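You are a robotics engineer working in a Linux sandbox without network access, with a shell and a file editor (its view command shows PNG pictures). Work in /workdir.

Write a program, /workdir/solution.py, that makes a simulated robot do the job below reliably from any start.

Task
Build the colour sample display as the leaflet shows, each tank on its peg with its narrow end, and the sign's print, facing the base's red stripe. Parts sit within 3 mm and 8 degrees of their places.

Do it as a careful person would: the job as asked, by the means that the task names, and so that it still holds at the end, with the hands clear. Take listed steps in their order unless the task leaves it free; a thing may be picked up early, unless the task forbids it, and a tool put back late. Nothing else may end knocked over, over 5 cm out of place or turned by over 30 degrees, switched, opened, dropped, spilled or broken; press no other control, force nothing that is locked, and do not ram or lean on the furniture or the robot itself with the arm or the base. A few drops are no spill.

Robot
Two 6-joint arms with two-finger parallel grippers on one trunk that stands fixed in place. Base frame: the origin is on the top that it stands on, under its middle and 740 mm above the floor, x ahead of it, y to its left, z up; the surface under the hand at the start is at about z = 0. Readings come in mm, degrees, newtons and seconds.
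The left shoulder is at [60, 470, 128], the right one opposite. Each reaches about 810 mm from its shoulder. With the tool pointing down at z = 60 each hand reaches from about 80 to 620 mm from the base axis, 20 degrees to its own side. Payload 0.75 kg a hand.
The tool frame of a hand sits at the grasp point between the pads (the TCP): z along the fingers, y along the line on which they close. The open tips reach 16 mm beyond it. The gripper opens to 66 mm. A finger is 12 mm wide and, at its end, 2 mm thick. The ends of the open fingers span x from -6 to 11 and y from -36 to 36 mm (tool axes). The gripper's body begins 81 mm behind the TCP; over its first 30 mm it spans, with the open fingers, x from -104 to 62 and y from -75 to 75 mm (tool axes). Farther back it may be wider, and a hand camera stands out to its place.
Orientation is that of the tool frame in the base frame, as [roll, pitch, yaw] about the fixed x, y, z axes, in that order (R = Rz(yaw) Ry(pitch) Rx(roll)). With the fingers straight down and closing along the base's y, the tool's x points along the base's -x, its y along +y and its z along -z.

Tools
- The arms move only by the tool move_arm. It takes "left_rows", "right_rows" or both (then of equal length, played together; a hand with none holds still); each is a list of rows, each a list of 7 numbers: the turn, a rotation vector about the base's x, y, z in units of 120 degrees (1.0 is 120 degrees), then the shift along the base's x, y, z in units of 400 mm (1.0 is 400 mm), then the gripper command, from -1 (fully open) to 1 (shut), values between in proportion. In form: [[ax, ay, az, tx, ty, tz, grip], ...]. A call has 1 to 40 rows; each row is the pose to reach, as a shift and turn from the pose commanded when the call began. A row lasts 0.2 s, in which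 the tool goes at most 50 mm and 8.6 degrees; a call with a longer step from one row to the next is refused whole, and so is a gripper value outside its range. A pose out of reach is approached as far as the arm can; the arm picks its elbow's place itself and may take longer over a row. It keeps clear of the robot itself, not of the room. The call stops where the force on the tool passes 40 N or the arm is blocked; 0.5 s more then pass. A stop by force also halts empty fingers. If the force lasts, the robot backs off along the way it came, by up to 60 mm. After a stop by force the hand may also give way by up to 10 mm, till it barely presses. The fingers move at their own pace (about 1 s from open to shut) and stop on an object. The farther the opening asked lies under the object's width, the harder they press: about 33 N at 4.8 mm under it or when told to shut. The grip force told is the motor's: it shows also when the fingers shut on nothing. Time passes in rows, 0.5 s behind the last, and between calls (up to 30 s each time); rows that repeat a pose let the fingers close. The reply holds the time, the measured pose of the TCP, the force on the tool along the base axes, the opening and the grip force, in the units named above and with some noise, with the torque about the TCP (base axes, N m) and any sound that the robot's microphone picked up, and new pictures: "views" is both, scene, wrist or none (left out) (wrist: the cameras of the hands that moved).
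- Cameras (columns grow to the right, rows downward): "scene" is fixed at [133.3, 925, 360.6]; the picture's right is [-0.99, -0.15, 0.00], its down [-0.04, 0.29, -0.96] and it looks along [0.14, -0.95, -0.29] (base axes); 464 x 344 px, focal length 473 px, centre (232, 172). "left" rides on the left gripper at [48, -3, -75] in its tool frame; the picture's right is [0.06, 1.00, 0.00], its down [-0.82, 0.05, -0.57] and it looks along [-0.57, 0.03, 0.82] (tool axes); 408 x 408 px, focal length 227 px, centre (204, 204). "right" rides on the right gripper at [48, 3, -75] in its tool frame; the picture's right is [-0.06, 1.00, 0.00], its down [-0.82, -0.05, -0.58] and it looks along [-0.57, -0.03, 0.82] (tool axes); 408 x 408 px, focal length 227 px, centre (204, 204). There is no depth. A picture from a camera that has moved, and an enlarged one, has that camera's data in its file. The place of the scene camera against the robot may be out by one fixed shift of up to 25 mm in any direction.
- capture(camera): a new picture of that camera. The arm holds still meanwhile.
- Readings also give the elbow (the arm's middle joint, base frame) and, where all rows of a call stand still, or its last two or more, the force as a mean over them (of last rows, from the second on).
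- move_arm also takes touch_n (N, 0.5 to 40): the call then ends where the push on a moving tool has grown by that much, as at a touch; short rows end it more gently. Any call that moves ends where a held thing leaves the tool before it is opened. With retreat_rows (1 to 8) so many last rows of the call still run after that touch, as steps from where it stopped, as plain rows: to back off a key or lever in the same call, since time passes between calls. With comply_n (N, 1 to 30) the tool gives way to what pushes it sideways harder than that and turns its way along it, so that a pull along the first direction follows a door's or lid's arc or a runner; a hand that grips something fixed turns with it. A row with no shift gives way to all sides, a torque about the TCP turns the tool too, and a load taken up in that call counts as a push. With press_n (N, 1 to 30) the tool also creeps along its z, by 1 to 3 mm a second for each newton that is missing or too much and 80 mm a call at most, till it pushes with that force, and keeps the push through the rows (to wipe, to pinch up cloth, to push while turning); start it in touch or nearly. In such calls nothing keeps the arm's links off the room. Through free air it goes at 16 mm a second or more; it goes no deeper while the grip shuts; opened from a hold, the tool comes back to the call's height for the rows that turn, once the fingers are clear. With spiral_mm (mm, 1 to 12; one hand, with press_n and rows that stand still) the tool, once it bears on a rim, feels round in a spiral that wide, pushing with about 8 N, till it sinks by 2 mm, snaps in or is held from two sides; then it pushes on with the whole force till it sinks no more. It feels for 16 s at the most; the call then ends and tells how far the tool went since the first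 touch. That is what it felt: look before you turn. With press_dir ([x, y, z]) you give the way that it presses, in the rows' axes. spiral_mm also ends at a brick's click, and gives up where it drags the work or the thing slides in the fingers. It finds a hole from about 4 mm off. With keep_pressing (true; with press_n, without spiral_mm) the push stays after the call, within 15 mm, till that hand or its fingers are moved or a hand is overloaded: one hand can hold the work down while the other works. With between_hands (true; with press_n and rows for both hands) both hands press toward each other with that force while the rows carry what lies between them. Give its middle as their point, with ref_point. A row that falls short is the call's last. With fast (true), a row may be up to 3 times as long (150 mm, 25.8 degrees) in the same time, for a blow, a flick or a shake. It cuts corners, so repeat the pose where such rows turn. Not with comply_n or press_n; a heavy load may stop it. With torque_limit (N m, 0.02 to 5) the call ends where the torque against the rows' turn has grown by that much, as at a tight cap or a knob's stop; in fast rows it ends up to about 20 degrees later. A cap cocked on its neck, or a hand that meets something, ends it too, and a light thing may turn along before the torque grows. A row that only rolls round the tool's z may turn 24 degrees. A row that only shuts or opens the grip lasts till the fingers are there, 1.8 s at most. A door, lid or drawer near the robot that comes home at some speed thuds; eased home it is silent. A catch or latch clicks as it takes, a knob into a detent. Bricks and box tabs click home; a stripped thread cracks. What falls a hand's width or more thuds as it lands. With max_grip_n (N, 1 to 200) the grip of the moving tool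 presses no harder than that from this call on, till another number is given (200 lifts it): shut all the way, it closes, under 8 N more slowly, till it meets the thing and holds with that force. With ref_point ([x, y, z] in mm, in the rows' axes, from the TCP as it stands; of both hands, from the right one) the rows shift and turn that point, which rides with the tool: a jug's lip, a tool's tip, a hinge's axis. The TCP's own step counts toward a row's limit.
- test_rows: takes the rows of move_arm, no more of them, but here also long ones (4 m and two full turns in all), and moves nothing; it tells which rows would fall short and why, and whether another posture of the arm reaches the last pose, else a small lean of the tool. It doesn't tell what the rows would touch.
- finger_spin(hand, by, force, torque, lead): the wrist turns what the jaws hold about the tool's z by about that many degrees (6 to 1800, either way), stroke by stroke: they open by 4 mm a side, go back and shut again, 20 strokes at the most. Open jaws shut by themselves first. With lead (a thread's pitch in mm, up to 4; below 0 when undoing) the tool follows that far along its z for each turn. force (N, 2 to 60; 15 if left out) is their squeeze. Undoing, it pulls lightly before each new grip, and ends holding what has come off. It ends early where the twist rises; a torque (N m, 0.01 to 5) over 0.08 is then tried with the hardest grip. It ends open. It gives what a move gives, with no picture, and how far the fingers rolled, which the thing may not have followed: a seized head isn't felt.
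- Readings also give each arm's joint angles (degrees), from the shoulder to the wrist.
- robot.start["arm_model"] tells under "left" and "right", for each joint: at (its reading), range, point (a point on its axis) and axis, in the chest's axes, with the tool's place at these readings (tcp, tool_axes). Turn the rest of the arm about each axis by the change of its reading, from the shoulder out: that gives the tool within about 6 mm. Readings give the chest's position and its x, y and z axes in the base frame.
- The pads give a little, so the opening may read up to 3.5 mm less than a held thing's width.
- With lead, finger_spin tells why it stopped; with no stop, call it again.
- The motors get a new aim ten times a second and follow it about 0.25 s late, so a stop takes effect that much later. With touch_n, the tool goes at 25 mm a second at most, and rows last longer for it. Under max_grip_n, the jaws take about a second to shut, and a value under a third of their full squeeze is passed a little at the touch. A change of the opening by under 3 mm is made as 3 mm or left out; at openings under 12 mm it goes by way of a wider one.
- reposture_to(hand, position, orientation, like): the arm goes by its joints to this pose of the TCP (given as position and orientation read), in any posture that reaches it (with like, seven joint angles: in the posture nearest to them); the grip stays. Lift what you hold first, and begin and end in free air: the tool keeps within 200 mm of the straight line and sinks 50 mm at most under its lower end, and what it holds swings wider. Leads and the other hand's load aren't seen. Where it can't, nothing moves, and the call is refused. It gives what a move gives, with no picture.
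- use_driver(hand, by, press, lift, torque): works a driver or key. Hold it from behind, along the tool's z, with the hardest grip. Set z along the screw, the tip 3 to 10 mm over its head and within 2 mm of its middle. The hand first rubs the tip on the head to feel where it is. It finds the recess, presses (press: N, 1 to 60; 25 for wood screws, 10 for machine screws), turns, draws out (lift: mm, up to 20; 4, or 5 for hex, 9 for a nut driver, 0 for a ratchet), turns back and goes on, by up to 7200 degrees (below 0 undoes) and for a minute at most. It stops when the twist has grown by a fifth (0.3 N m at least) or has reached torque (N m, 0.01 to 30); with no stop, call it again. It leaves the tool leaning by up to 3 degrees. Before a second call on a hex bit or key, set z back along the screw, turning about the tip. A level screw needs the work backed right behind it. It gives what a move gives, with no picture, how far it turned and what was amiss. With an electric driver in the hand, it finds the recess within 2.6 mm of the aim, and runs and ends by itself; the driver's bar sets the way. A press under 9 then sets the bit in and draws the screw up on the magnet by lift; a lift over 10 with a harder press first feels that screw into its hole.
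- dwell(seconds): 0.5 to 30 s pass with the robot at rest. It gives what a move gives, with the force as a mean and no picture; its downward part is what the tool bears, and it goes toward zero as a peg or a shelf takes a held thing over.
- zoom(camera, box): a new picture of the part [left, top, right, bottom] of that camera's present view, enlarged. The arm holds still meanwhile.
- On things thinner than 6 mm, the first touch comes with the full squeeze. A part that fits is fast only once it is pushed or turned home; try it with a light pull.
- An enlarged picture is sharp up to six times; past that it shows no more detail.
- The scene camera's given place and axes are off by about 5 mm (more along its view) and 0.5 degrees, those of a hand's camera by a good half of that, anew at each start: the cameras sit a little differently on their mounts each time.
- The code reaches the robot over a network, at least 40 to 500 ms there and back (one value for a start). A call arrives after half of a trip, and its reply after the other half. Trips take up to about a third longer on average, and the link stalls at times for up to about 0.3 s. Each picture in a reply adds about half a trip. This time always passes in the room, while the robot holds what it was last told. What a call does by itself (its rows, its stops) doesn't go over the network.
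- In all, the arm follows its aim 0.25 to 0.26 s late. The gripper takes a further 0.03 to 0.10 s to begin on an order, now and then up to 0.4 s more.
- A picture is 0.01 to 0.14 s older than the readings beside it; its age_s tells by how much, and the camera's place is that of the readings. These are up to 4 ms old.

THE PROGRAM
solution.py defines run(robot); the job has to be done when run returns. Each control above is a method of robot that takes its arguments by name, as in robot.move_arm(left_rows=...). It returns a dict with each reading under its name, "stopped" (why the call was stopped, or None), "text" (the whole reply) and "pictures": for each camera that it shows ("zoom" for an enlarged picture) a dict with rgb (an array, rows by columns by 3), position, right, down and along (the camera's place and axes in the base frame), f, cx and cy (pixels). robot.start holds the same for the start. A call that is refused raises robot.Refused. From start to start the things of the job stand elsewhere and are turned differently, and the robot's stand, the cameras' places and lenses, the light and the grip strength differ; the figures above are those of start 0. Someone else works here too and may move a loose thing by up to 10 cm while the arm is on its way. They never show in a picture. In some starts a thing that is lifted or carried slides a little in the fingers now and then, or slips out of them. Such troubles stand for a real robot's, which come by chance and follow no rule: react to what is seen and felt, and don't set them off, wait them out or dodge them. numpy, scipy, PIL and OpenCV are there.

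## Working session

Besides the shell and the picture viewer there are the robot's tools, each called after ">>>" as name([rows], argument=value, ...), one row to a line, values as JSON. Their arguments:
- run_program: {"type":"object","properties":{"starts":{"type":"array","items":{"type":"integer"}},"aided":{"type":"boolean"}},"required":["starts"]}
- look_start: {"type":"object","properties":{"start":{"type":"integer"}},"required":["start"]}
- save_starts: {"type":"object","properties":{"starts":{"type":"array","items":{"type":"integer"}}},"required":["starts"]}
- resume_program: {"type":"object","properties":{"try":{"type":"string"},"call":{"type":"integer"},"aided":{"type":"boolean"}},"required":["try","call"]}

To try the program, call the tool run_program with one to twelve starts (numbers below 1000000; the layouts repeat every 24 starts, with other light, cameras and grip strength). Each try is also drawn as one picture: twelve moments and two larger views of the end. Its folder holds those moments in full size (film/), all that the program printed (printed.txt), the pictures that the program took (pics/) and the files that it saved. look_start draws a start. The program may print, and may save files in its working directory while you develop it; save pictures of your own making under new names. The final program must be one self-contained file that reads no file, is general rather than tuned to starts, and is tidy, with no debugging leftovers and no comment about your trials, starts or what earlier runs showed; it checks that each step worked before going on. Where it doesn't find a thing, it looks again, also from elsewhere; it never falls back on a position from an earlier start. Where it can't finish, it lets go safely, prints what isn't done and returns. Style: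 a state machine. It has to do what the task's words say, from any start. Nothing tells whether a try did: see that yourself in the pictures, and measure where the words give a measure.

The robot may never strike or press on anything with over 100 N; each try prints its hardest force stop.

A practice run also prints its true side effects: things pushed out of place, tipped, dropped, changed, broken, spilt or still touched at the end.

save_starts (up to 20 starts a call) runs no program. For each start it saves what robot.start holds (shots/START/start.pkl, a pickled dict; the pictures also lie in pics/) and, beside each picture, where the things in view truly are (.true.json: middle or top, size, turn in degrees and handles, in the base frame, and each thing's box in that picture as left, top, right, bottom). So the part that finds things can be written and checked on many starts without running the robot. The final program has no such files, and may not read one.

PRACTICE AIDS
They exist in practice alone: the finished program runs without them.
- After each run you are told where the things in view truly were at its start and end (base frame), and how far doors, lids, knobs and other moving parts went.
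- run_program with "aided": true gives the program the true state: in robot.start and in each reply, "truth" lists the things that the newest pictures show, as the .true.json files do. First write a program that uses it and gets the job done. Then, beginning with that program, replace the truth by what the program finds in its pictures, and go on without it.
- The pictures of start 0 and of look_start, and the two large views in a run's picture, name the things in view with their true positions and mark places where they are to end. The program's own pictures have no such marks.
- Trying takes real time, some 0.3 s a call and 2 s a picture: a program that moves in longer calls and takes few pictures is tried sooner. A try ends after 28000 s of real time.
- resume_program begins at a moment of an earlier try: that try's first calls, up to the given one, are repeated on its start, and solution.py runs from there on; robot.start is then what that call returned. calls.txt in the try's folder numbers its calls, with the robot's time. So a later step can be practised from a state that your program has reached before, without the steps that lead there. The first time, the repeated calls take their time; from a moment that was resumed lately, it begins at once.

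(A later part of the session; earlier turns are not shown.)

View /workdir/tmp/last.png

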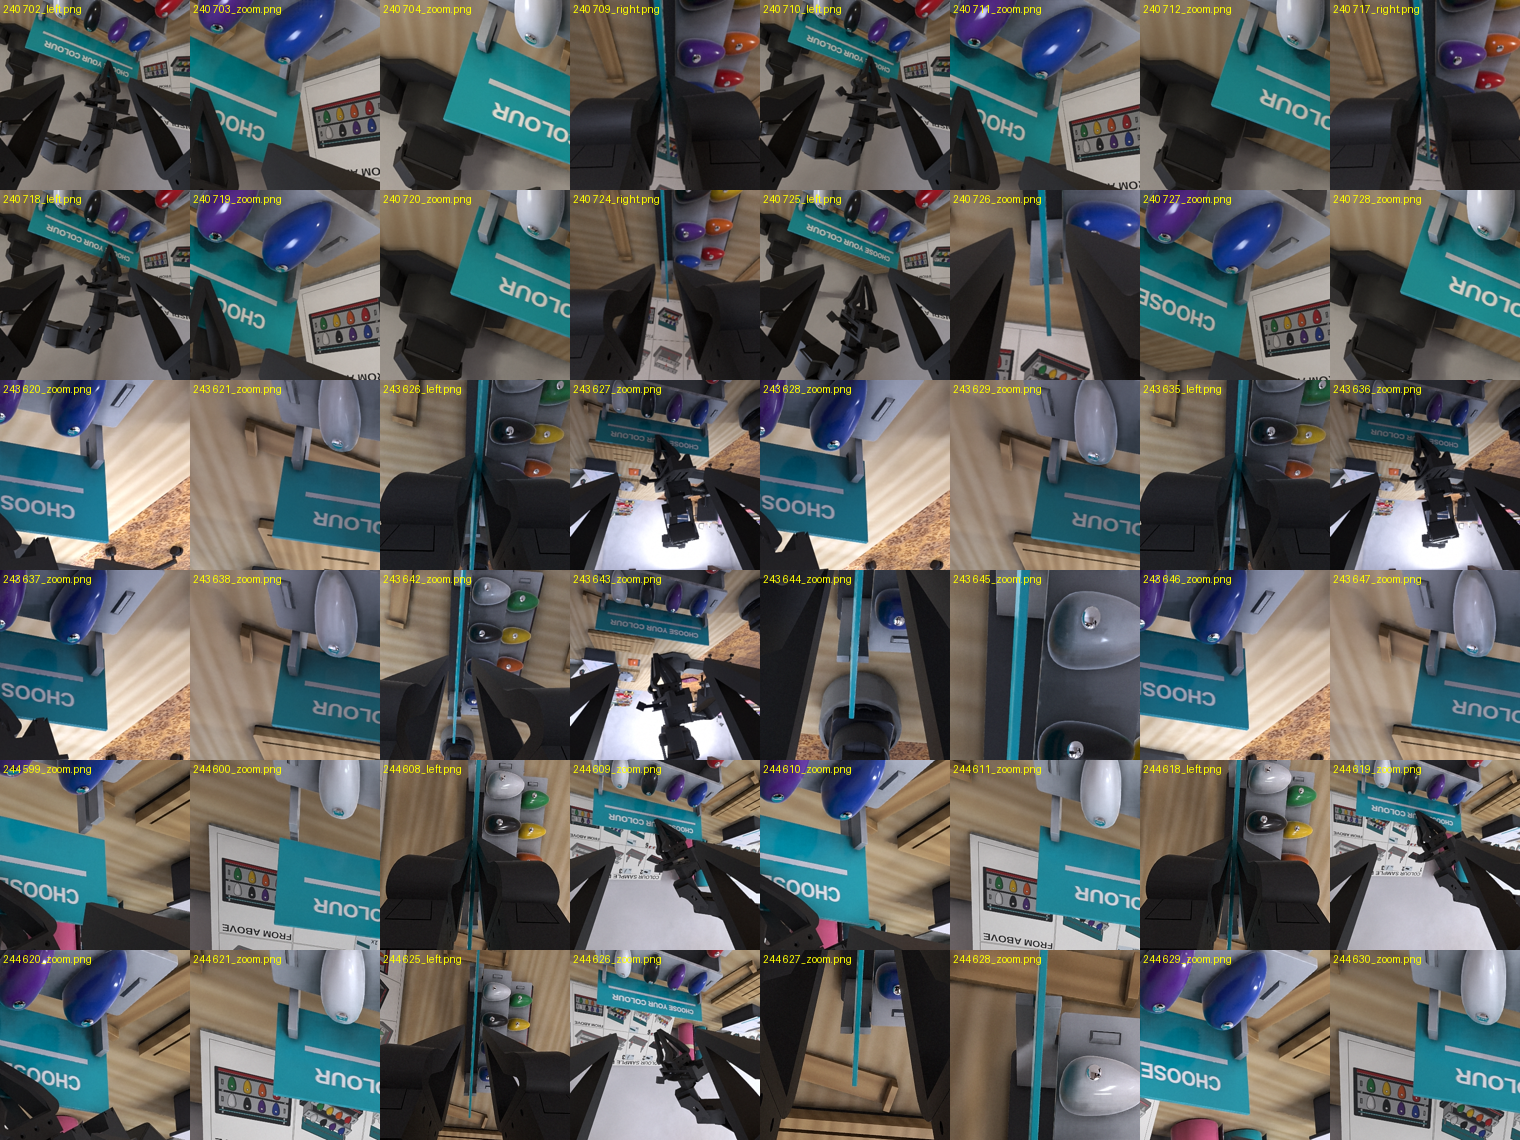

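View /workdir/tmp/all240.png

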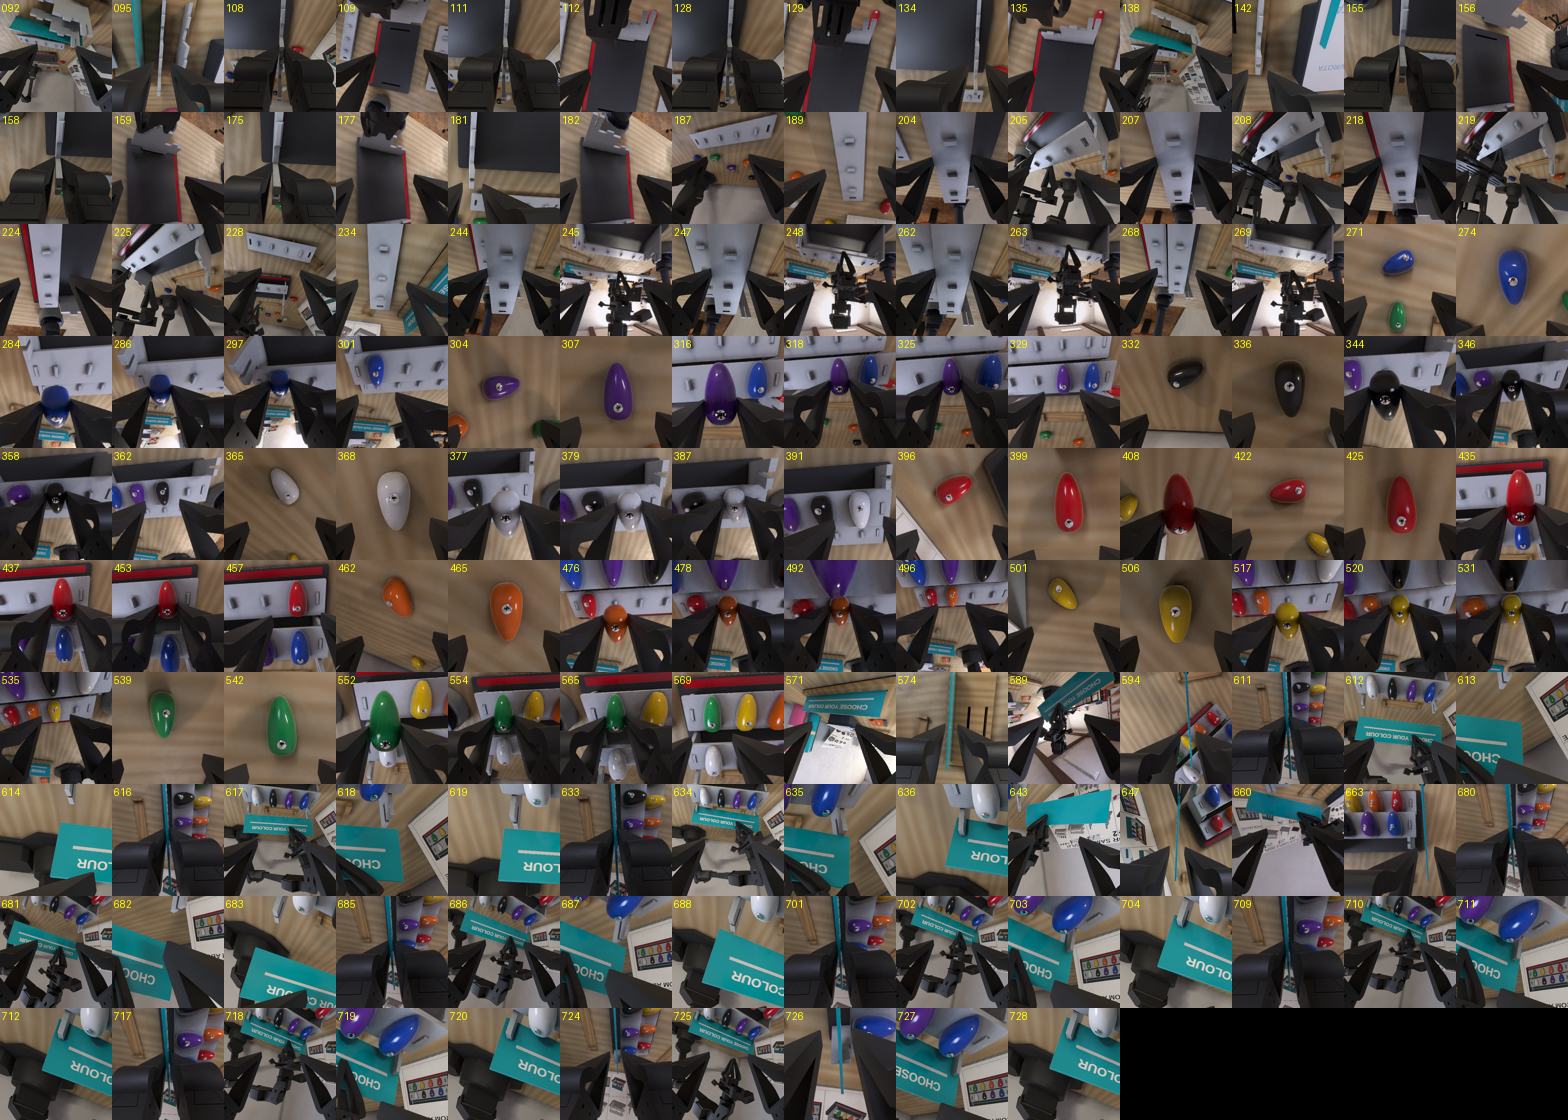

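View /workdir/tmp/all247.png

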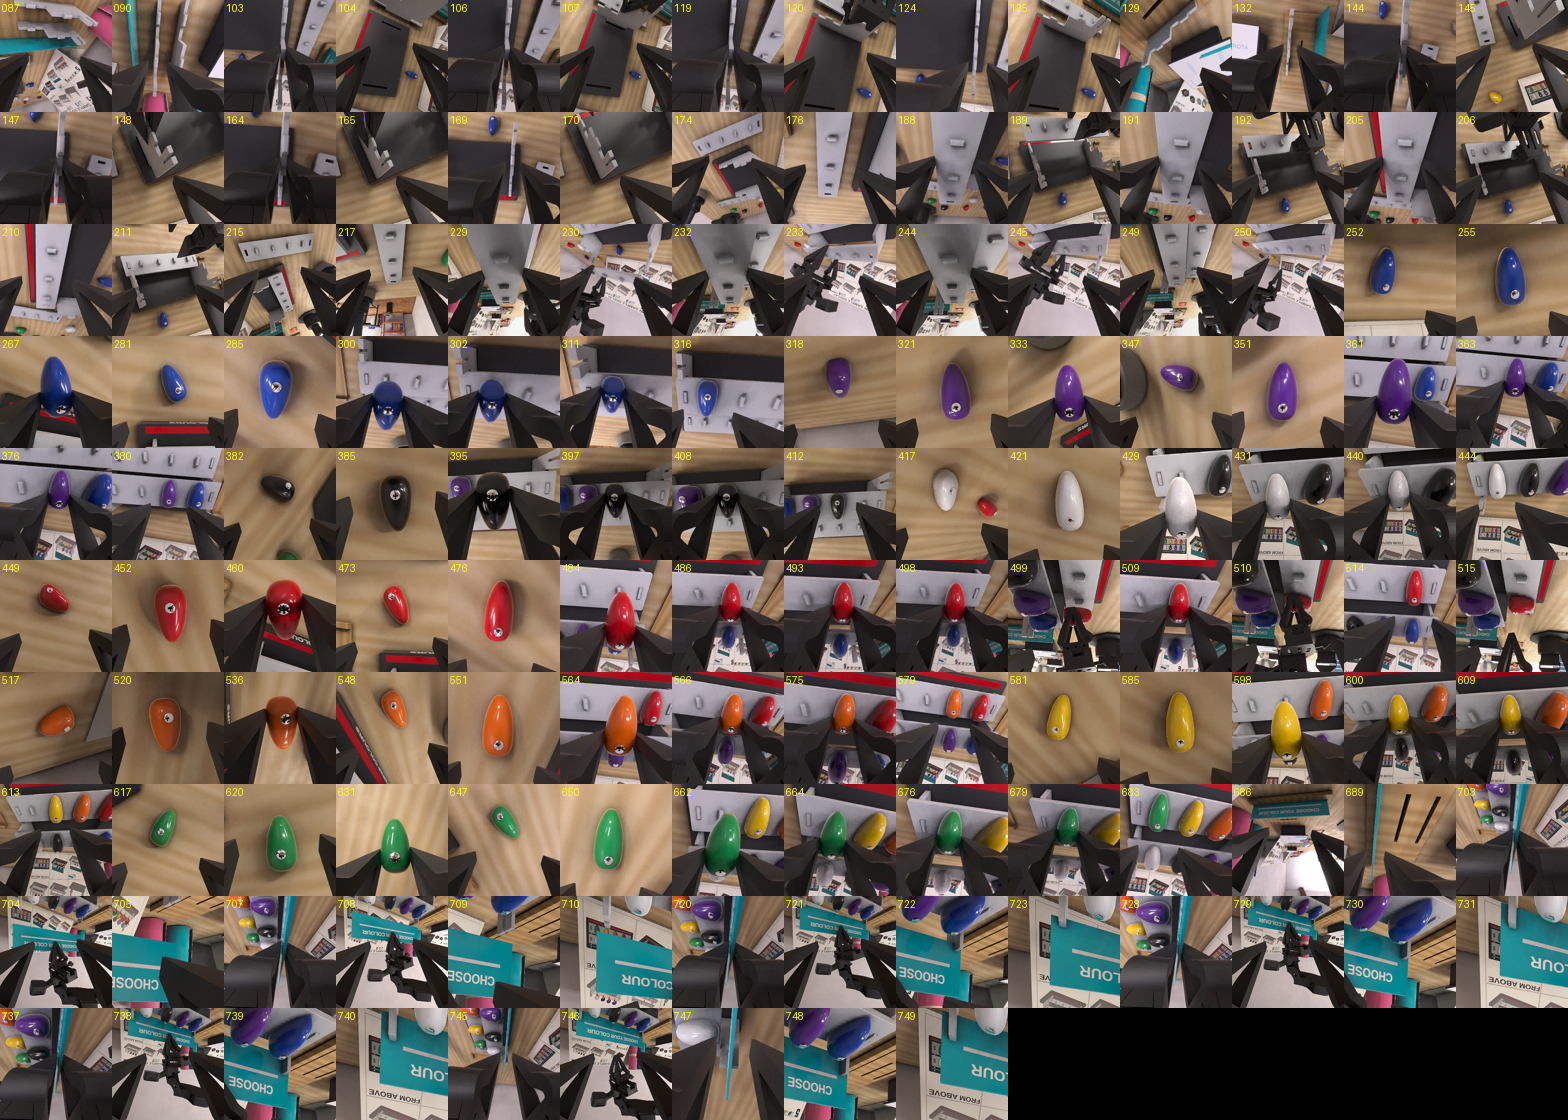

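View /workdir/tmp/all248.png

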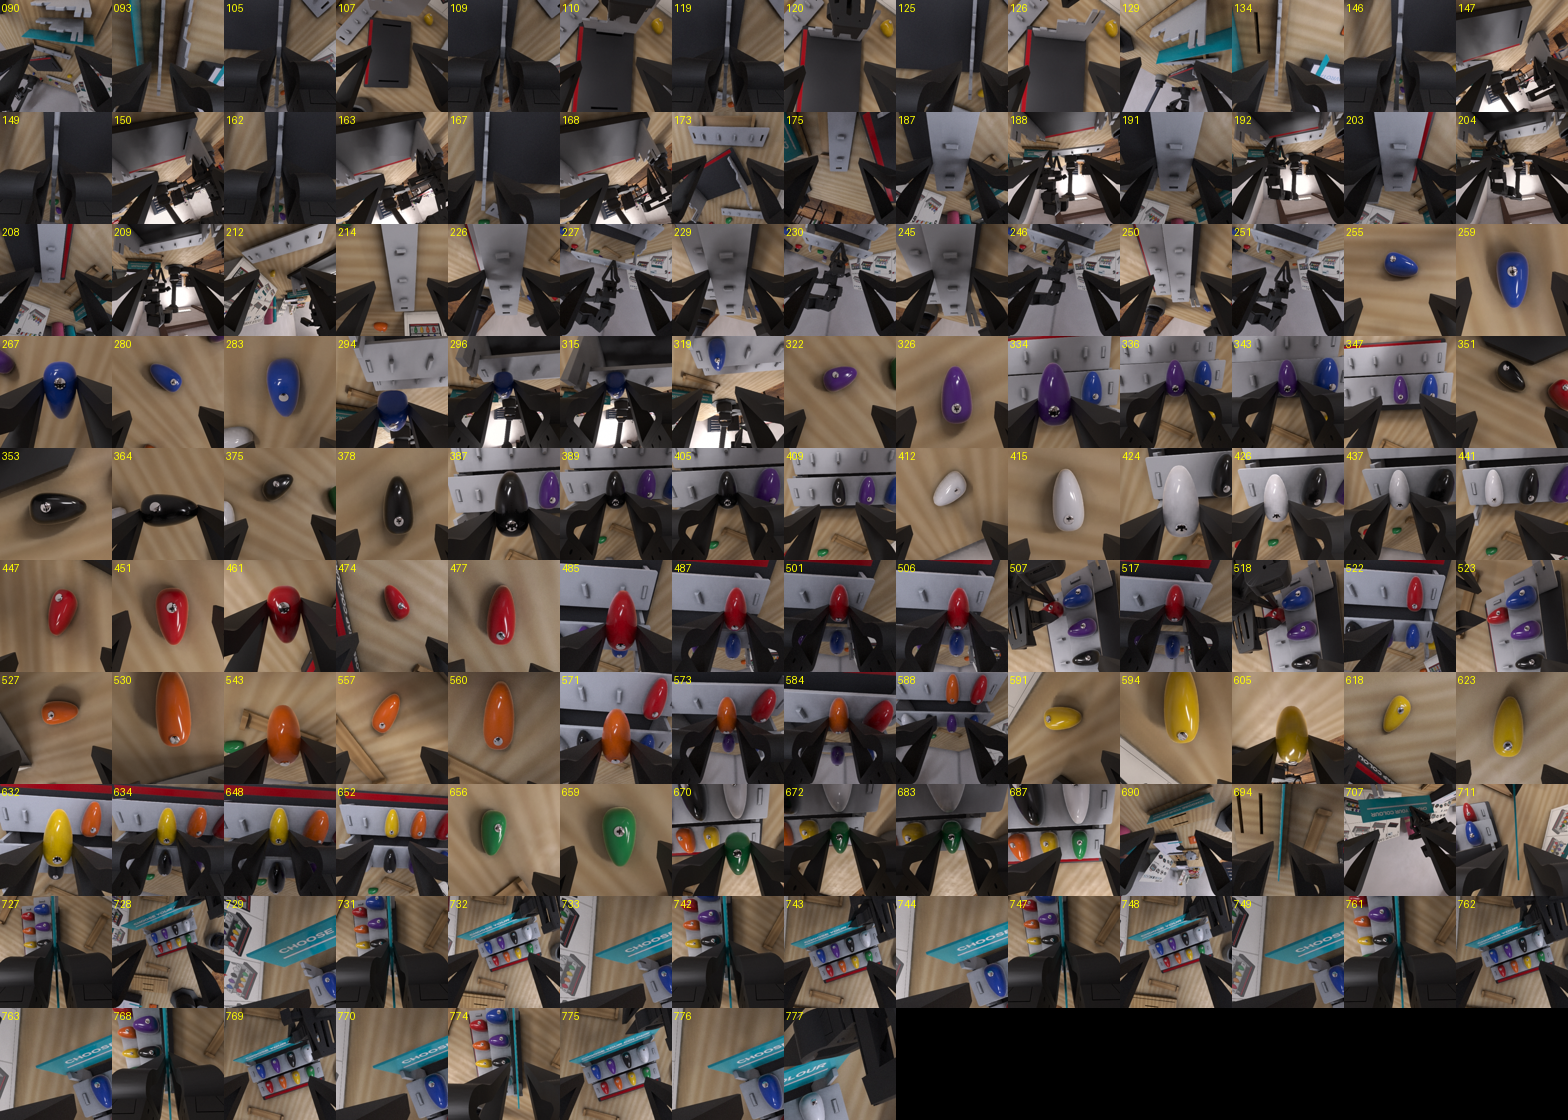

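View /workdir/tmp/all249.png

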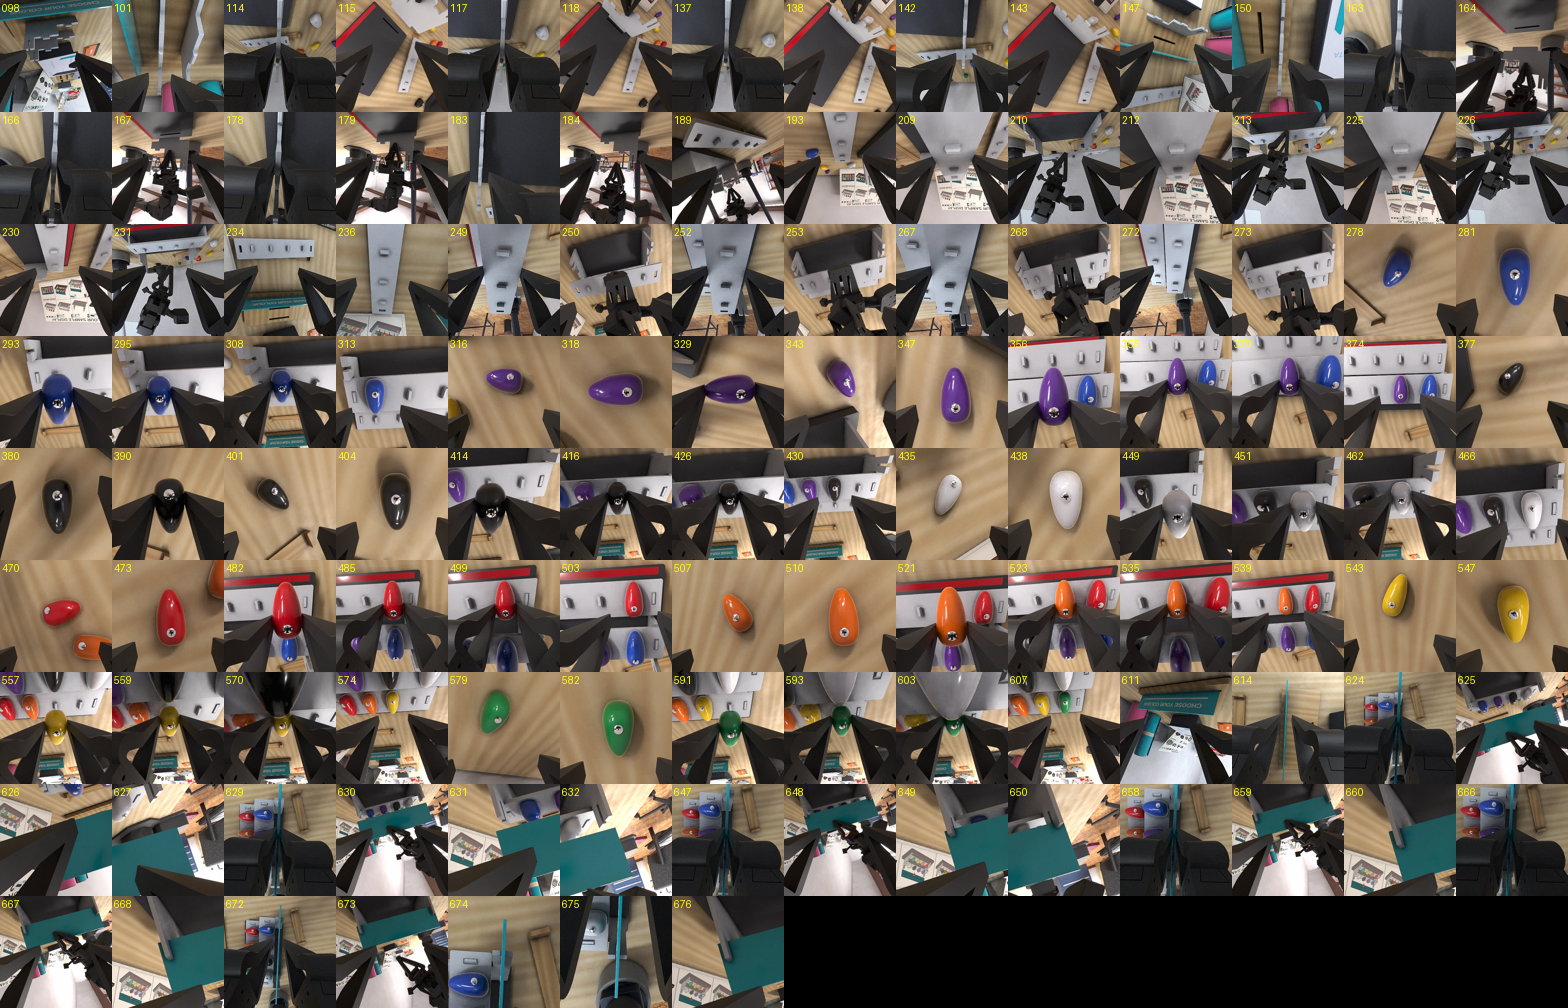

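```bash
cd /workdir && python3 - <<'E'
import glob
from PIL import Image,ImageDraw
def files(r): return sorted(glob.glob(f'/workdir/runs/{r}/pics/*.png'),key=lambda f:int(f.split('/')[-1].split('_')[0]))
def sheet(fs,out,per=14,w=112):
    S=Image.new('RGB',(w*per,w*((len(fs)+per-1)//per)))
    for i,f in enumerate(fs):
        im=Image.open(f).convert('RGB').resize((w,w));ImageDraw.Draw(im).text((2,2),f.split('/')[-3][-3:]+' '+f.split('/')[-1].split('_')[0],fill='yellow');S.paste(im,(w*(i%per),w*(i//per)))
    S.save(out)
sheet(files('037_start244')[32:],'tmp/a.png')
sheet(files('037_start242')[32:-12]+files('037_start243')[32:-12],'tmp/b.png',17,92)
sheet(files('037_start245')[32:-12]+files('038_start246')[32:-12],'tmp/c.png',17,92)
sheet([f for f in files('037_start241') if int(f.split('/')[-1].split('_')[0])<=490][32:],'tmp/d.png',12,130)
E
grep -n "open(\|pickle\|truth\|print(\|import \|start [0-9]\|TODO" solution.py; cmp solution.py runs/038_start249/solution.py && echo "same as last run"
```

```text
6:import collections
7:import copy
8:import itertools
10:import cv2
11:import numpy as np
12:from scipy.linalg import block_diag, eigh
13:from scipy.optimize import least_squares
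14:from scipy.spatial import ConvexHull
15:from scipy.spatial.transform import Rotation
2507:                print(f'The {arm.name} arm was not parked: {setback}.')
2509:                print(f'The {arm.name} hand keeps hold of the {arm.part.name}, as there is no safe spot to leave it.')
2512:                print(f'Not done: {part.name}, {self.abandoned.get(part, "as an earlier step is not done")}.')
same as last run
```

View /workdir/tmp/a.png

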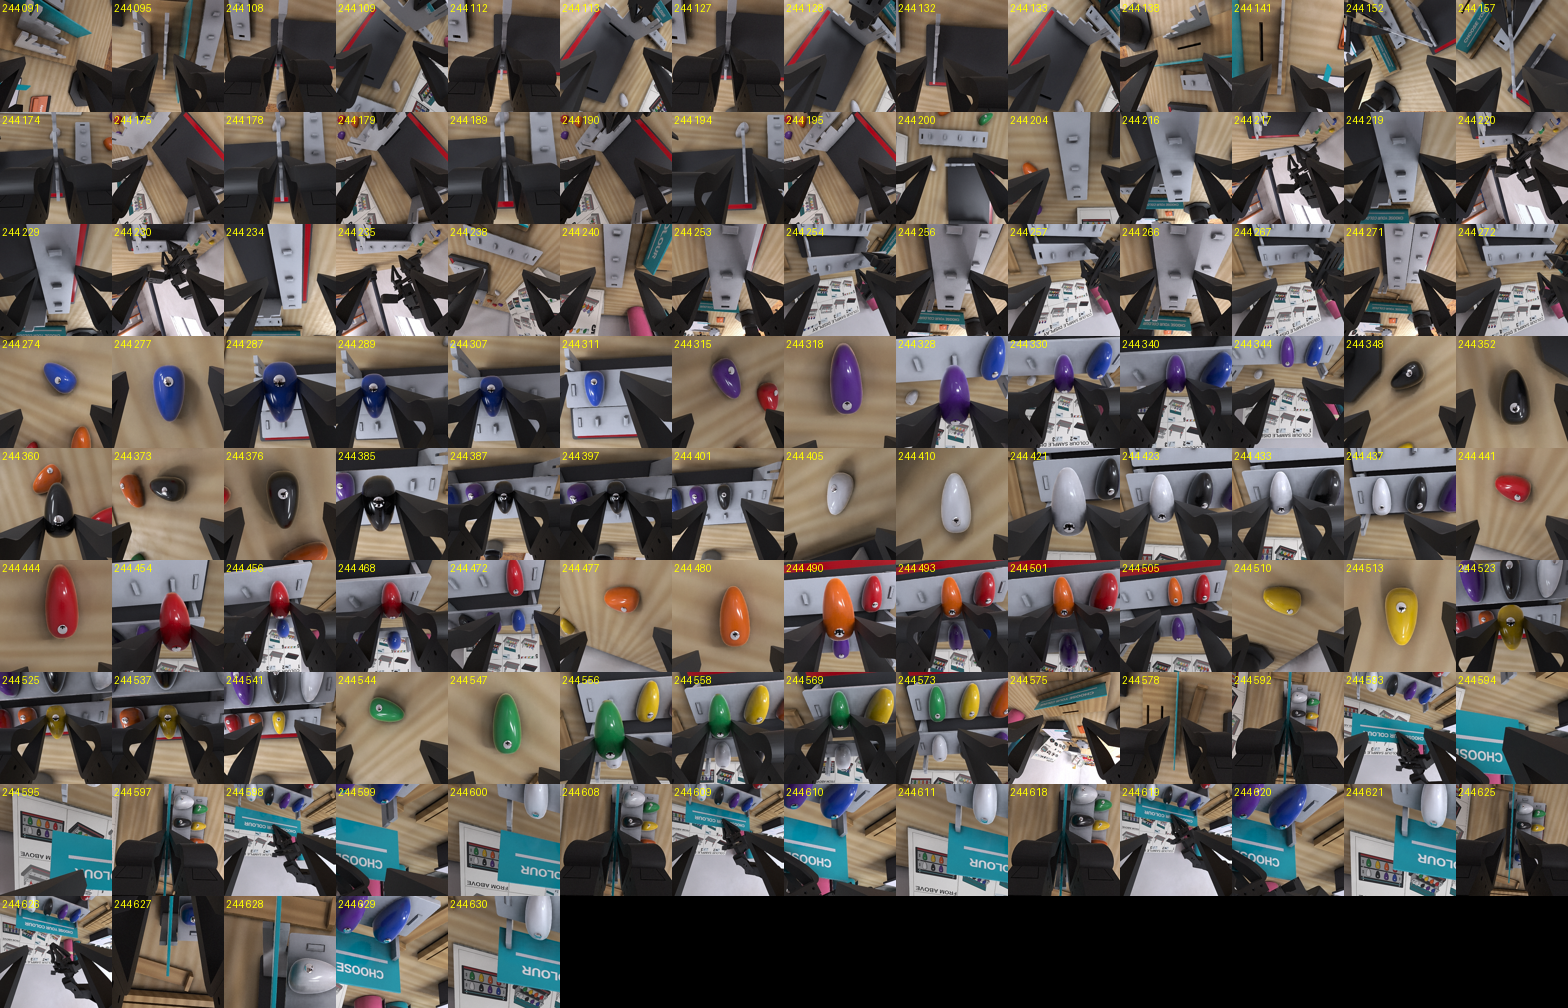

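View /workdir/tmp/b.png

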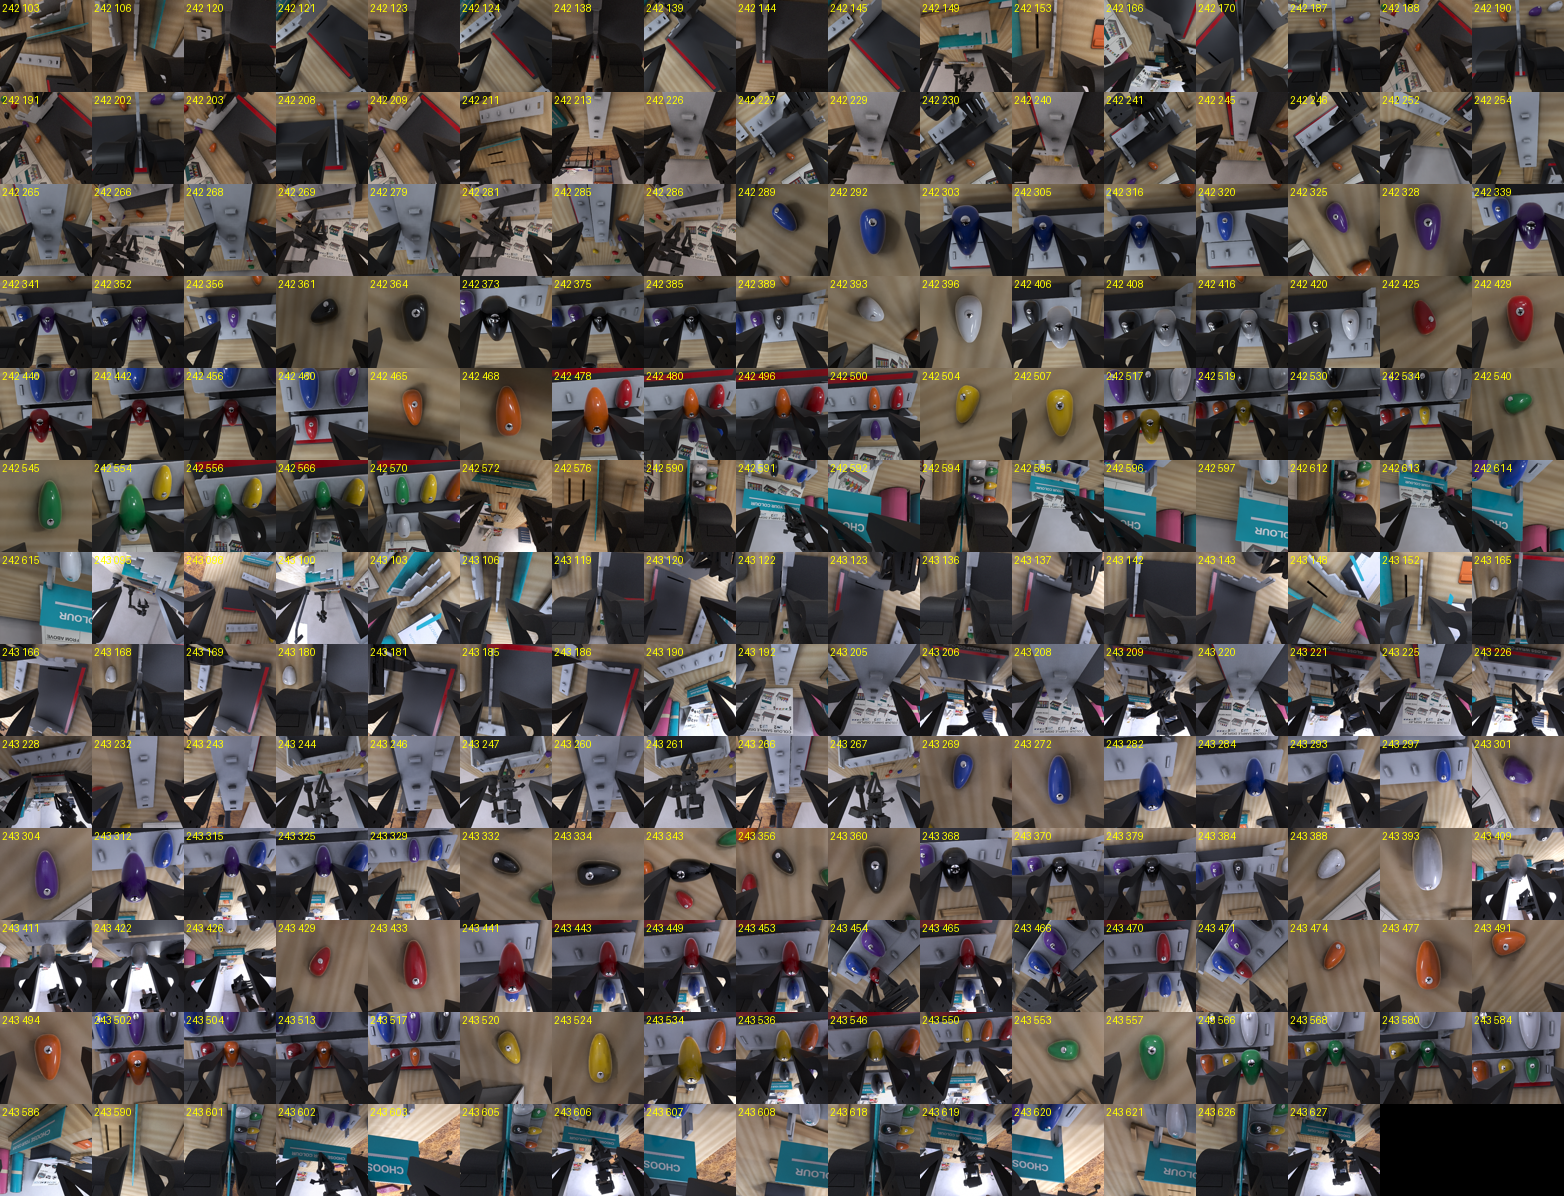

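View /workdir/tmp/c.png

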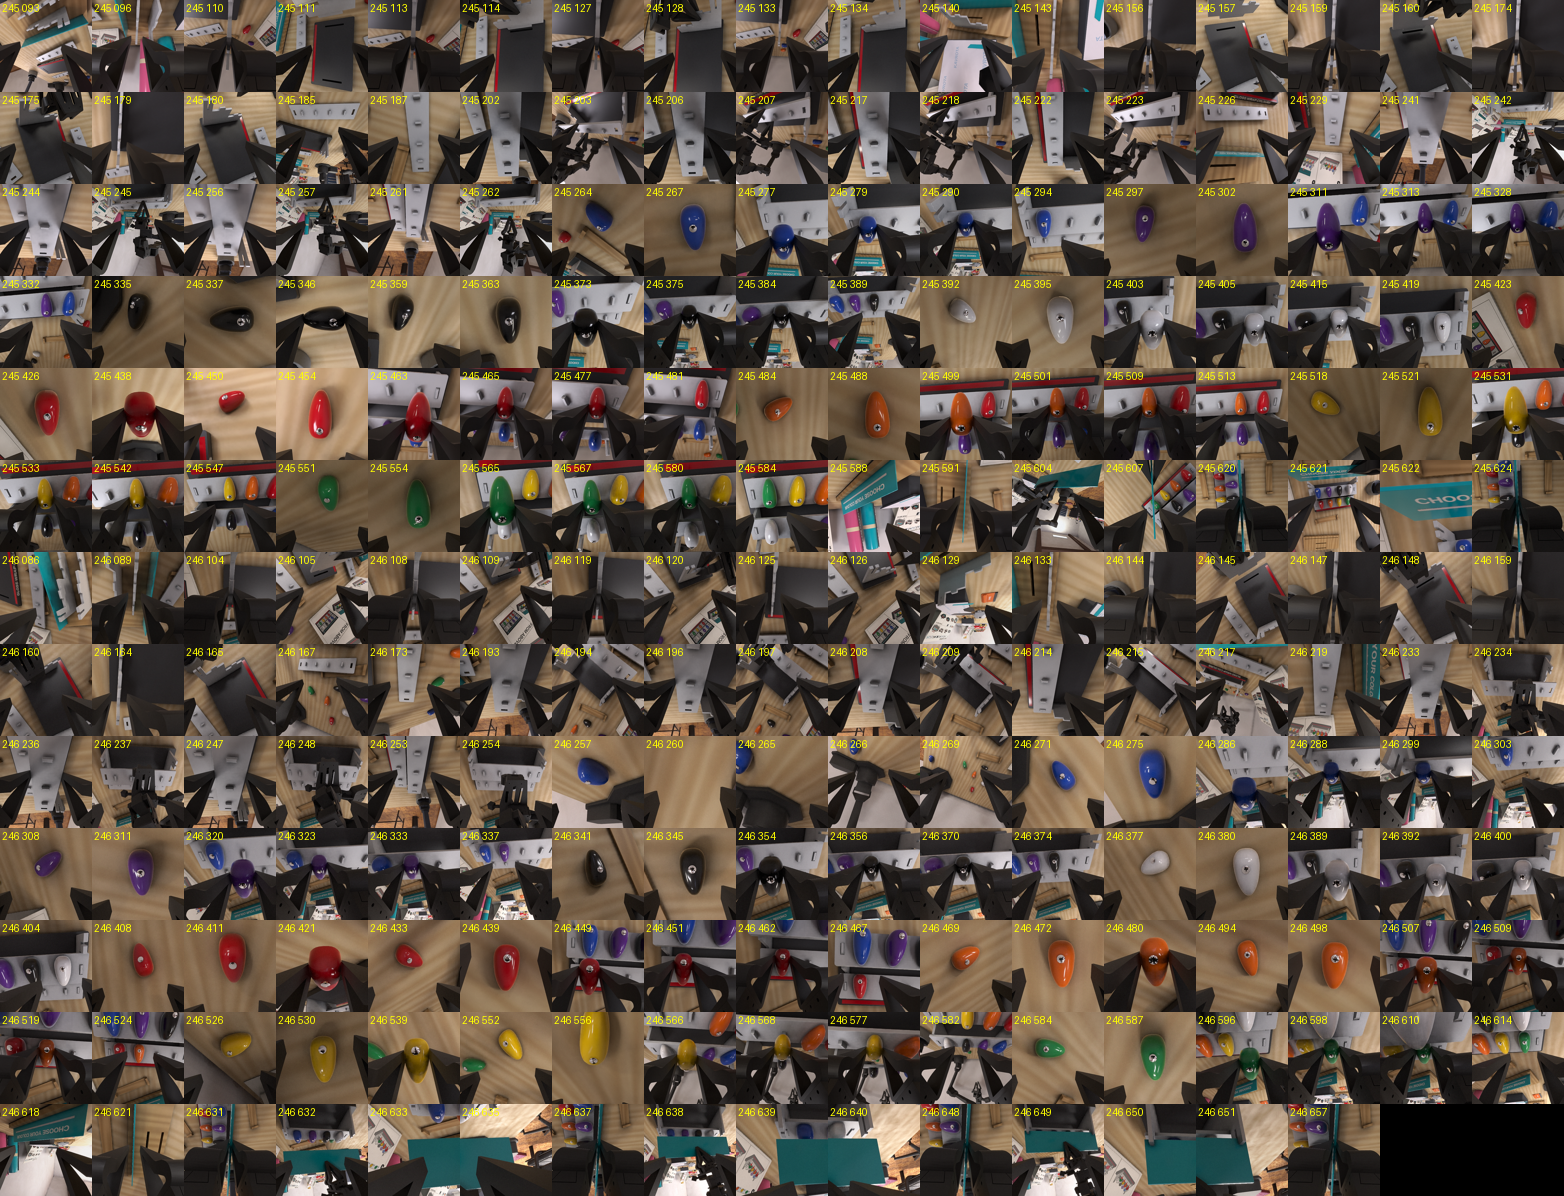

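View /workdir/tmp/d.png

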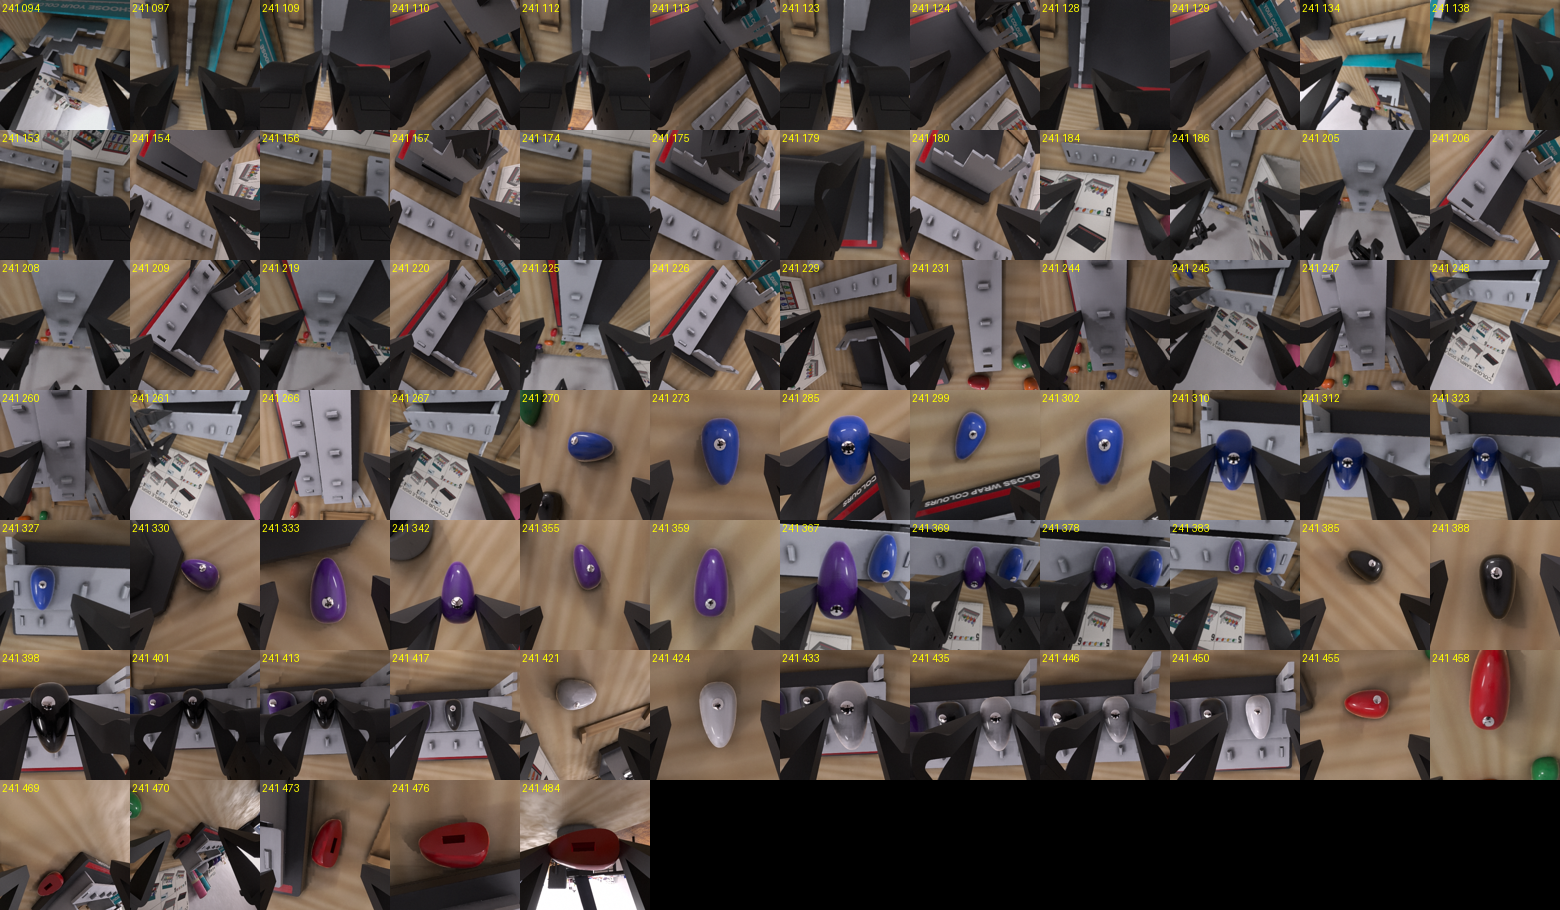

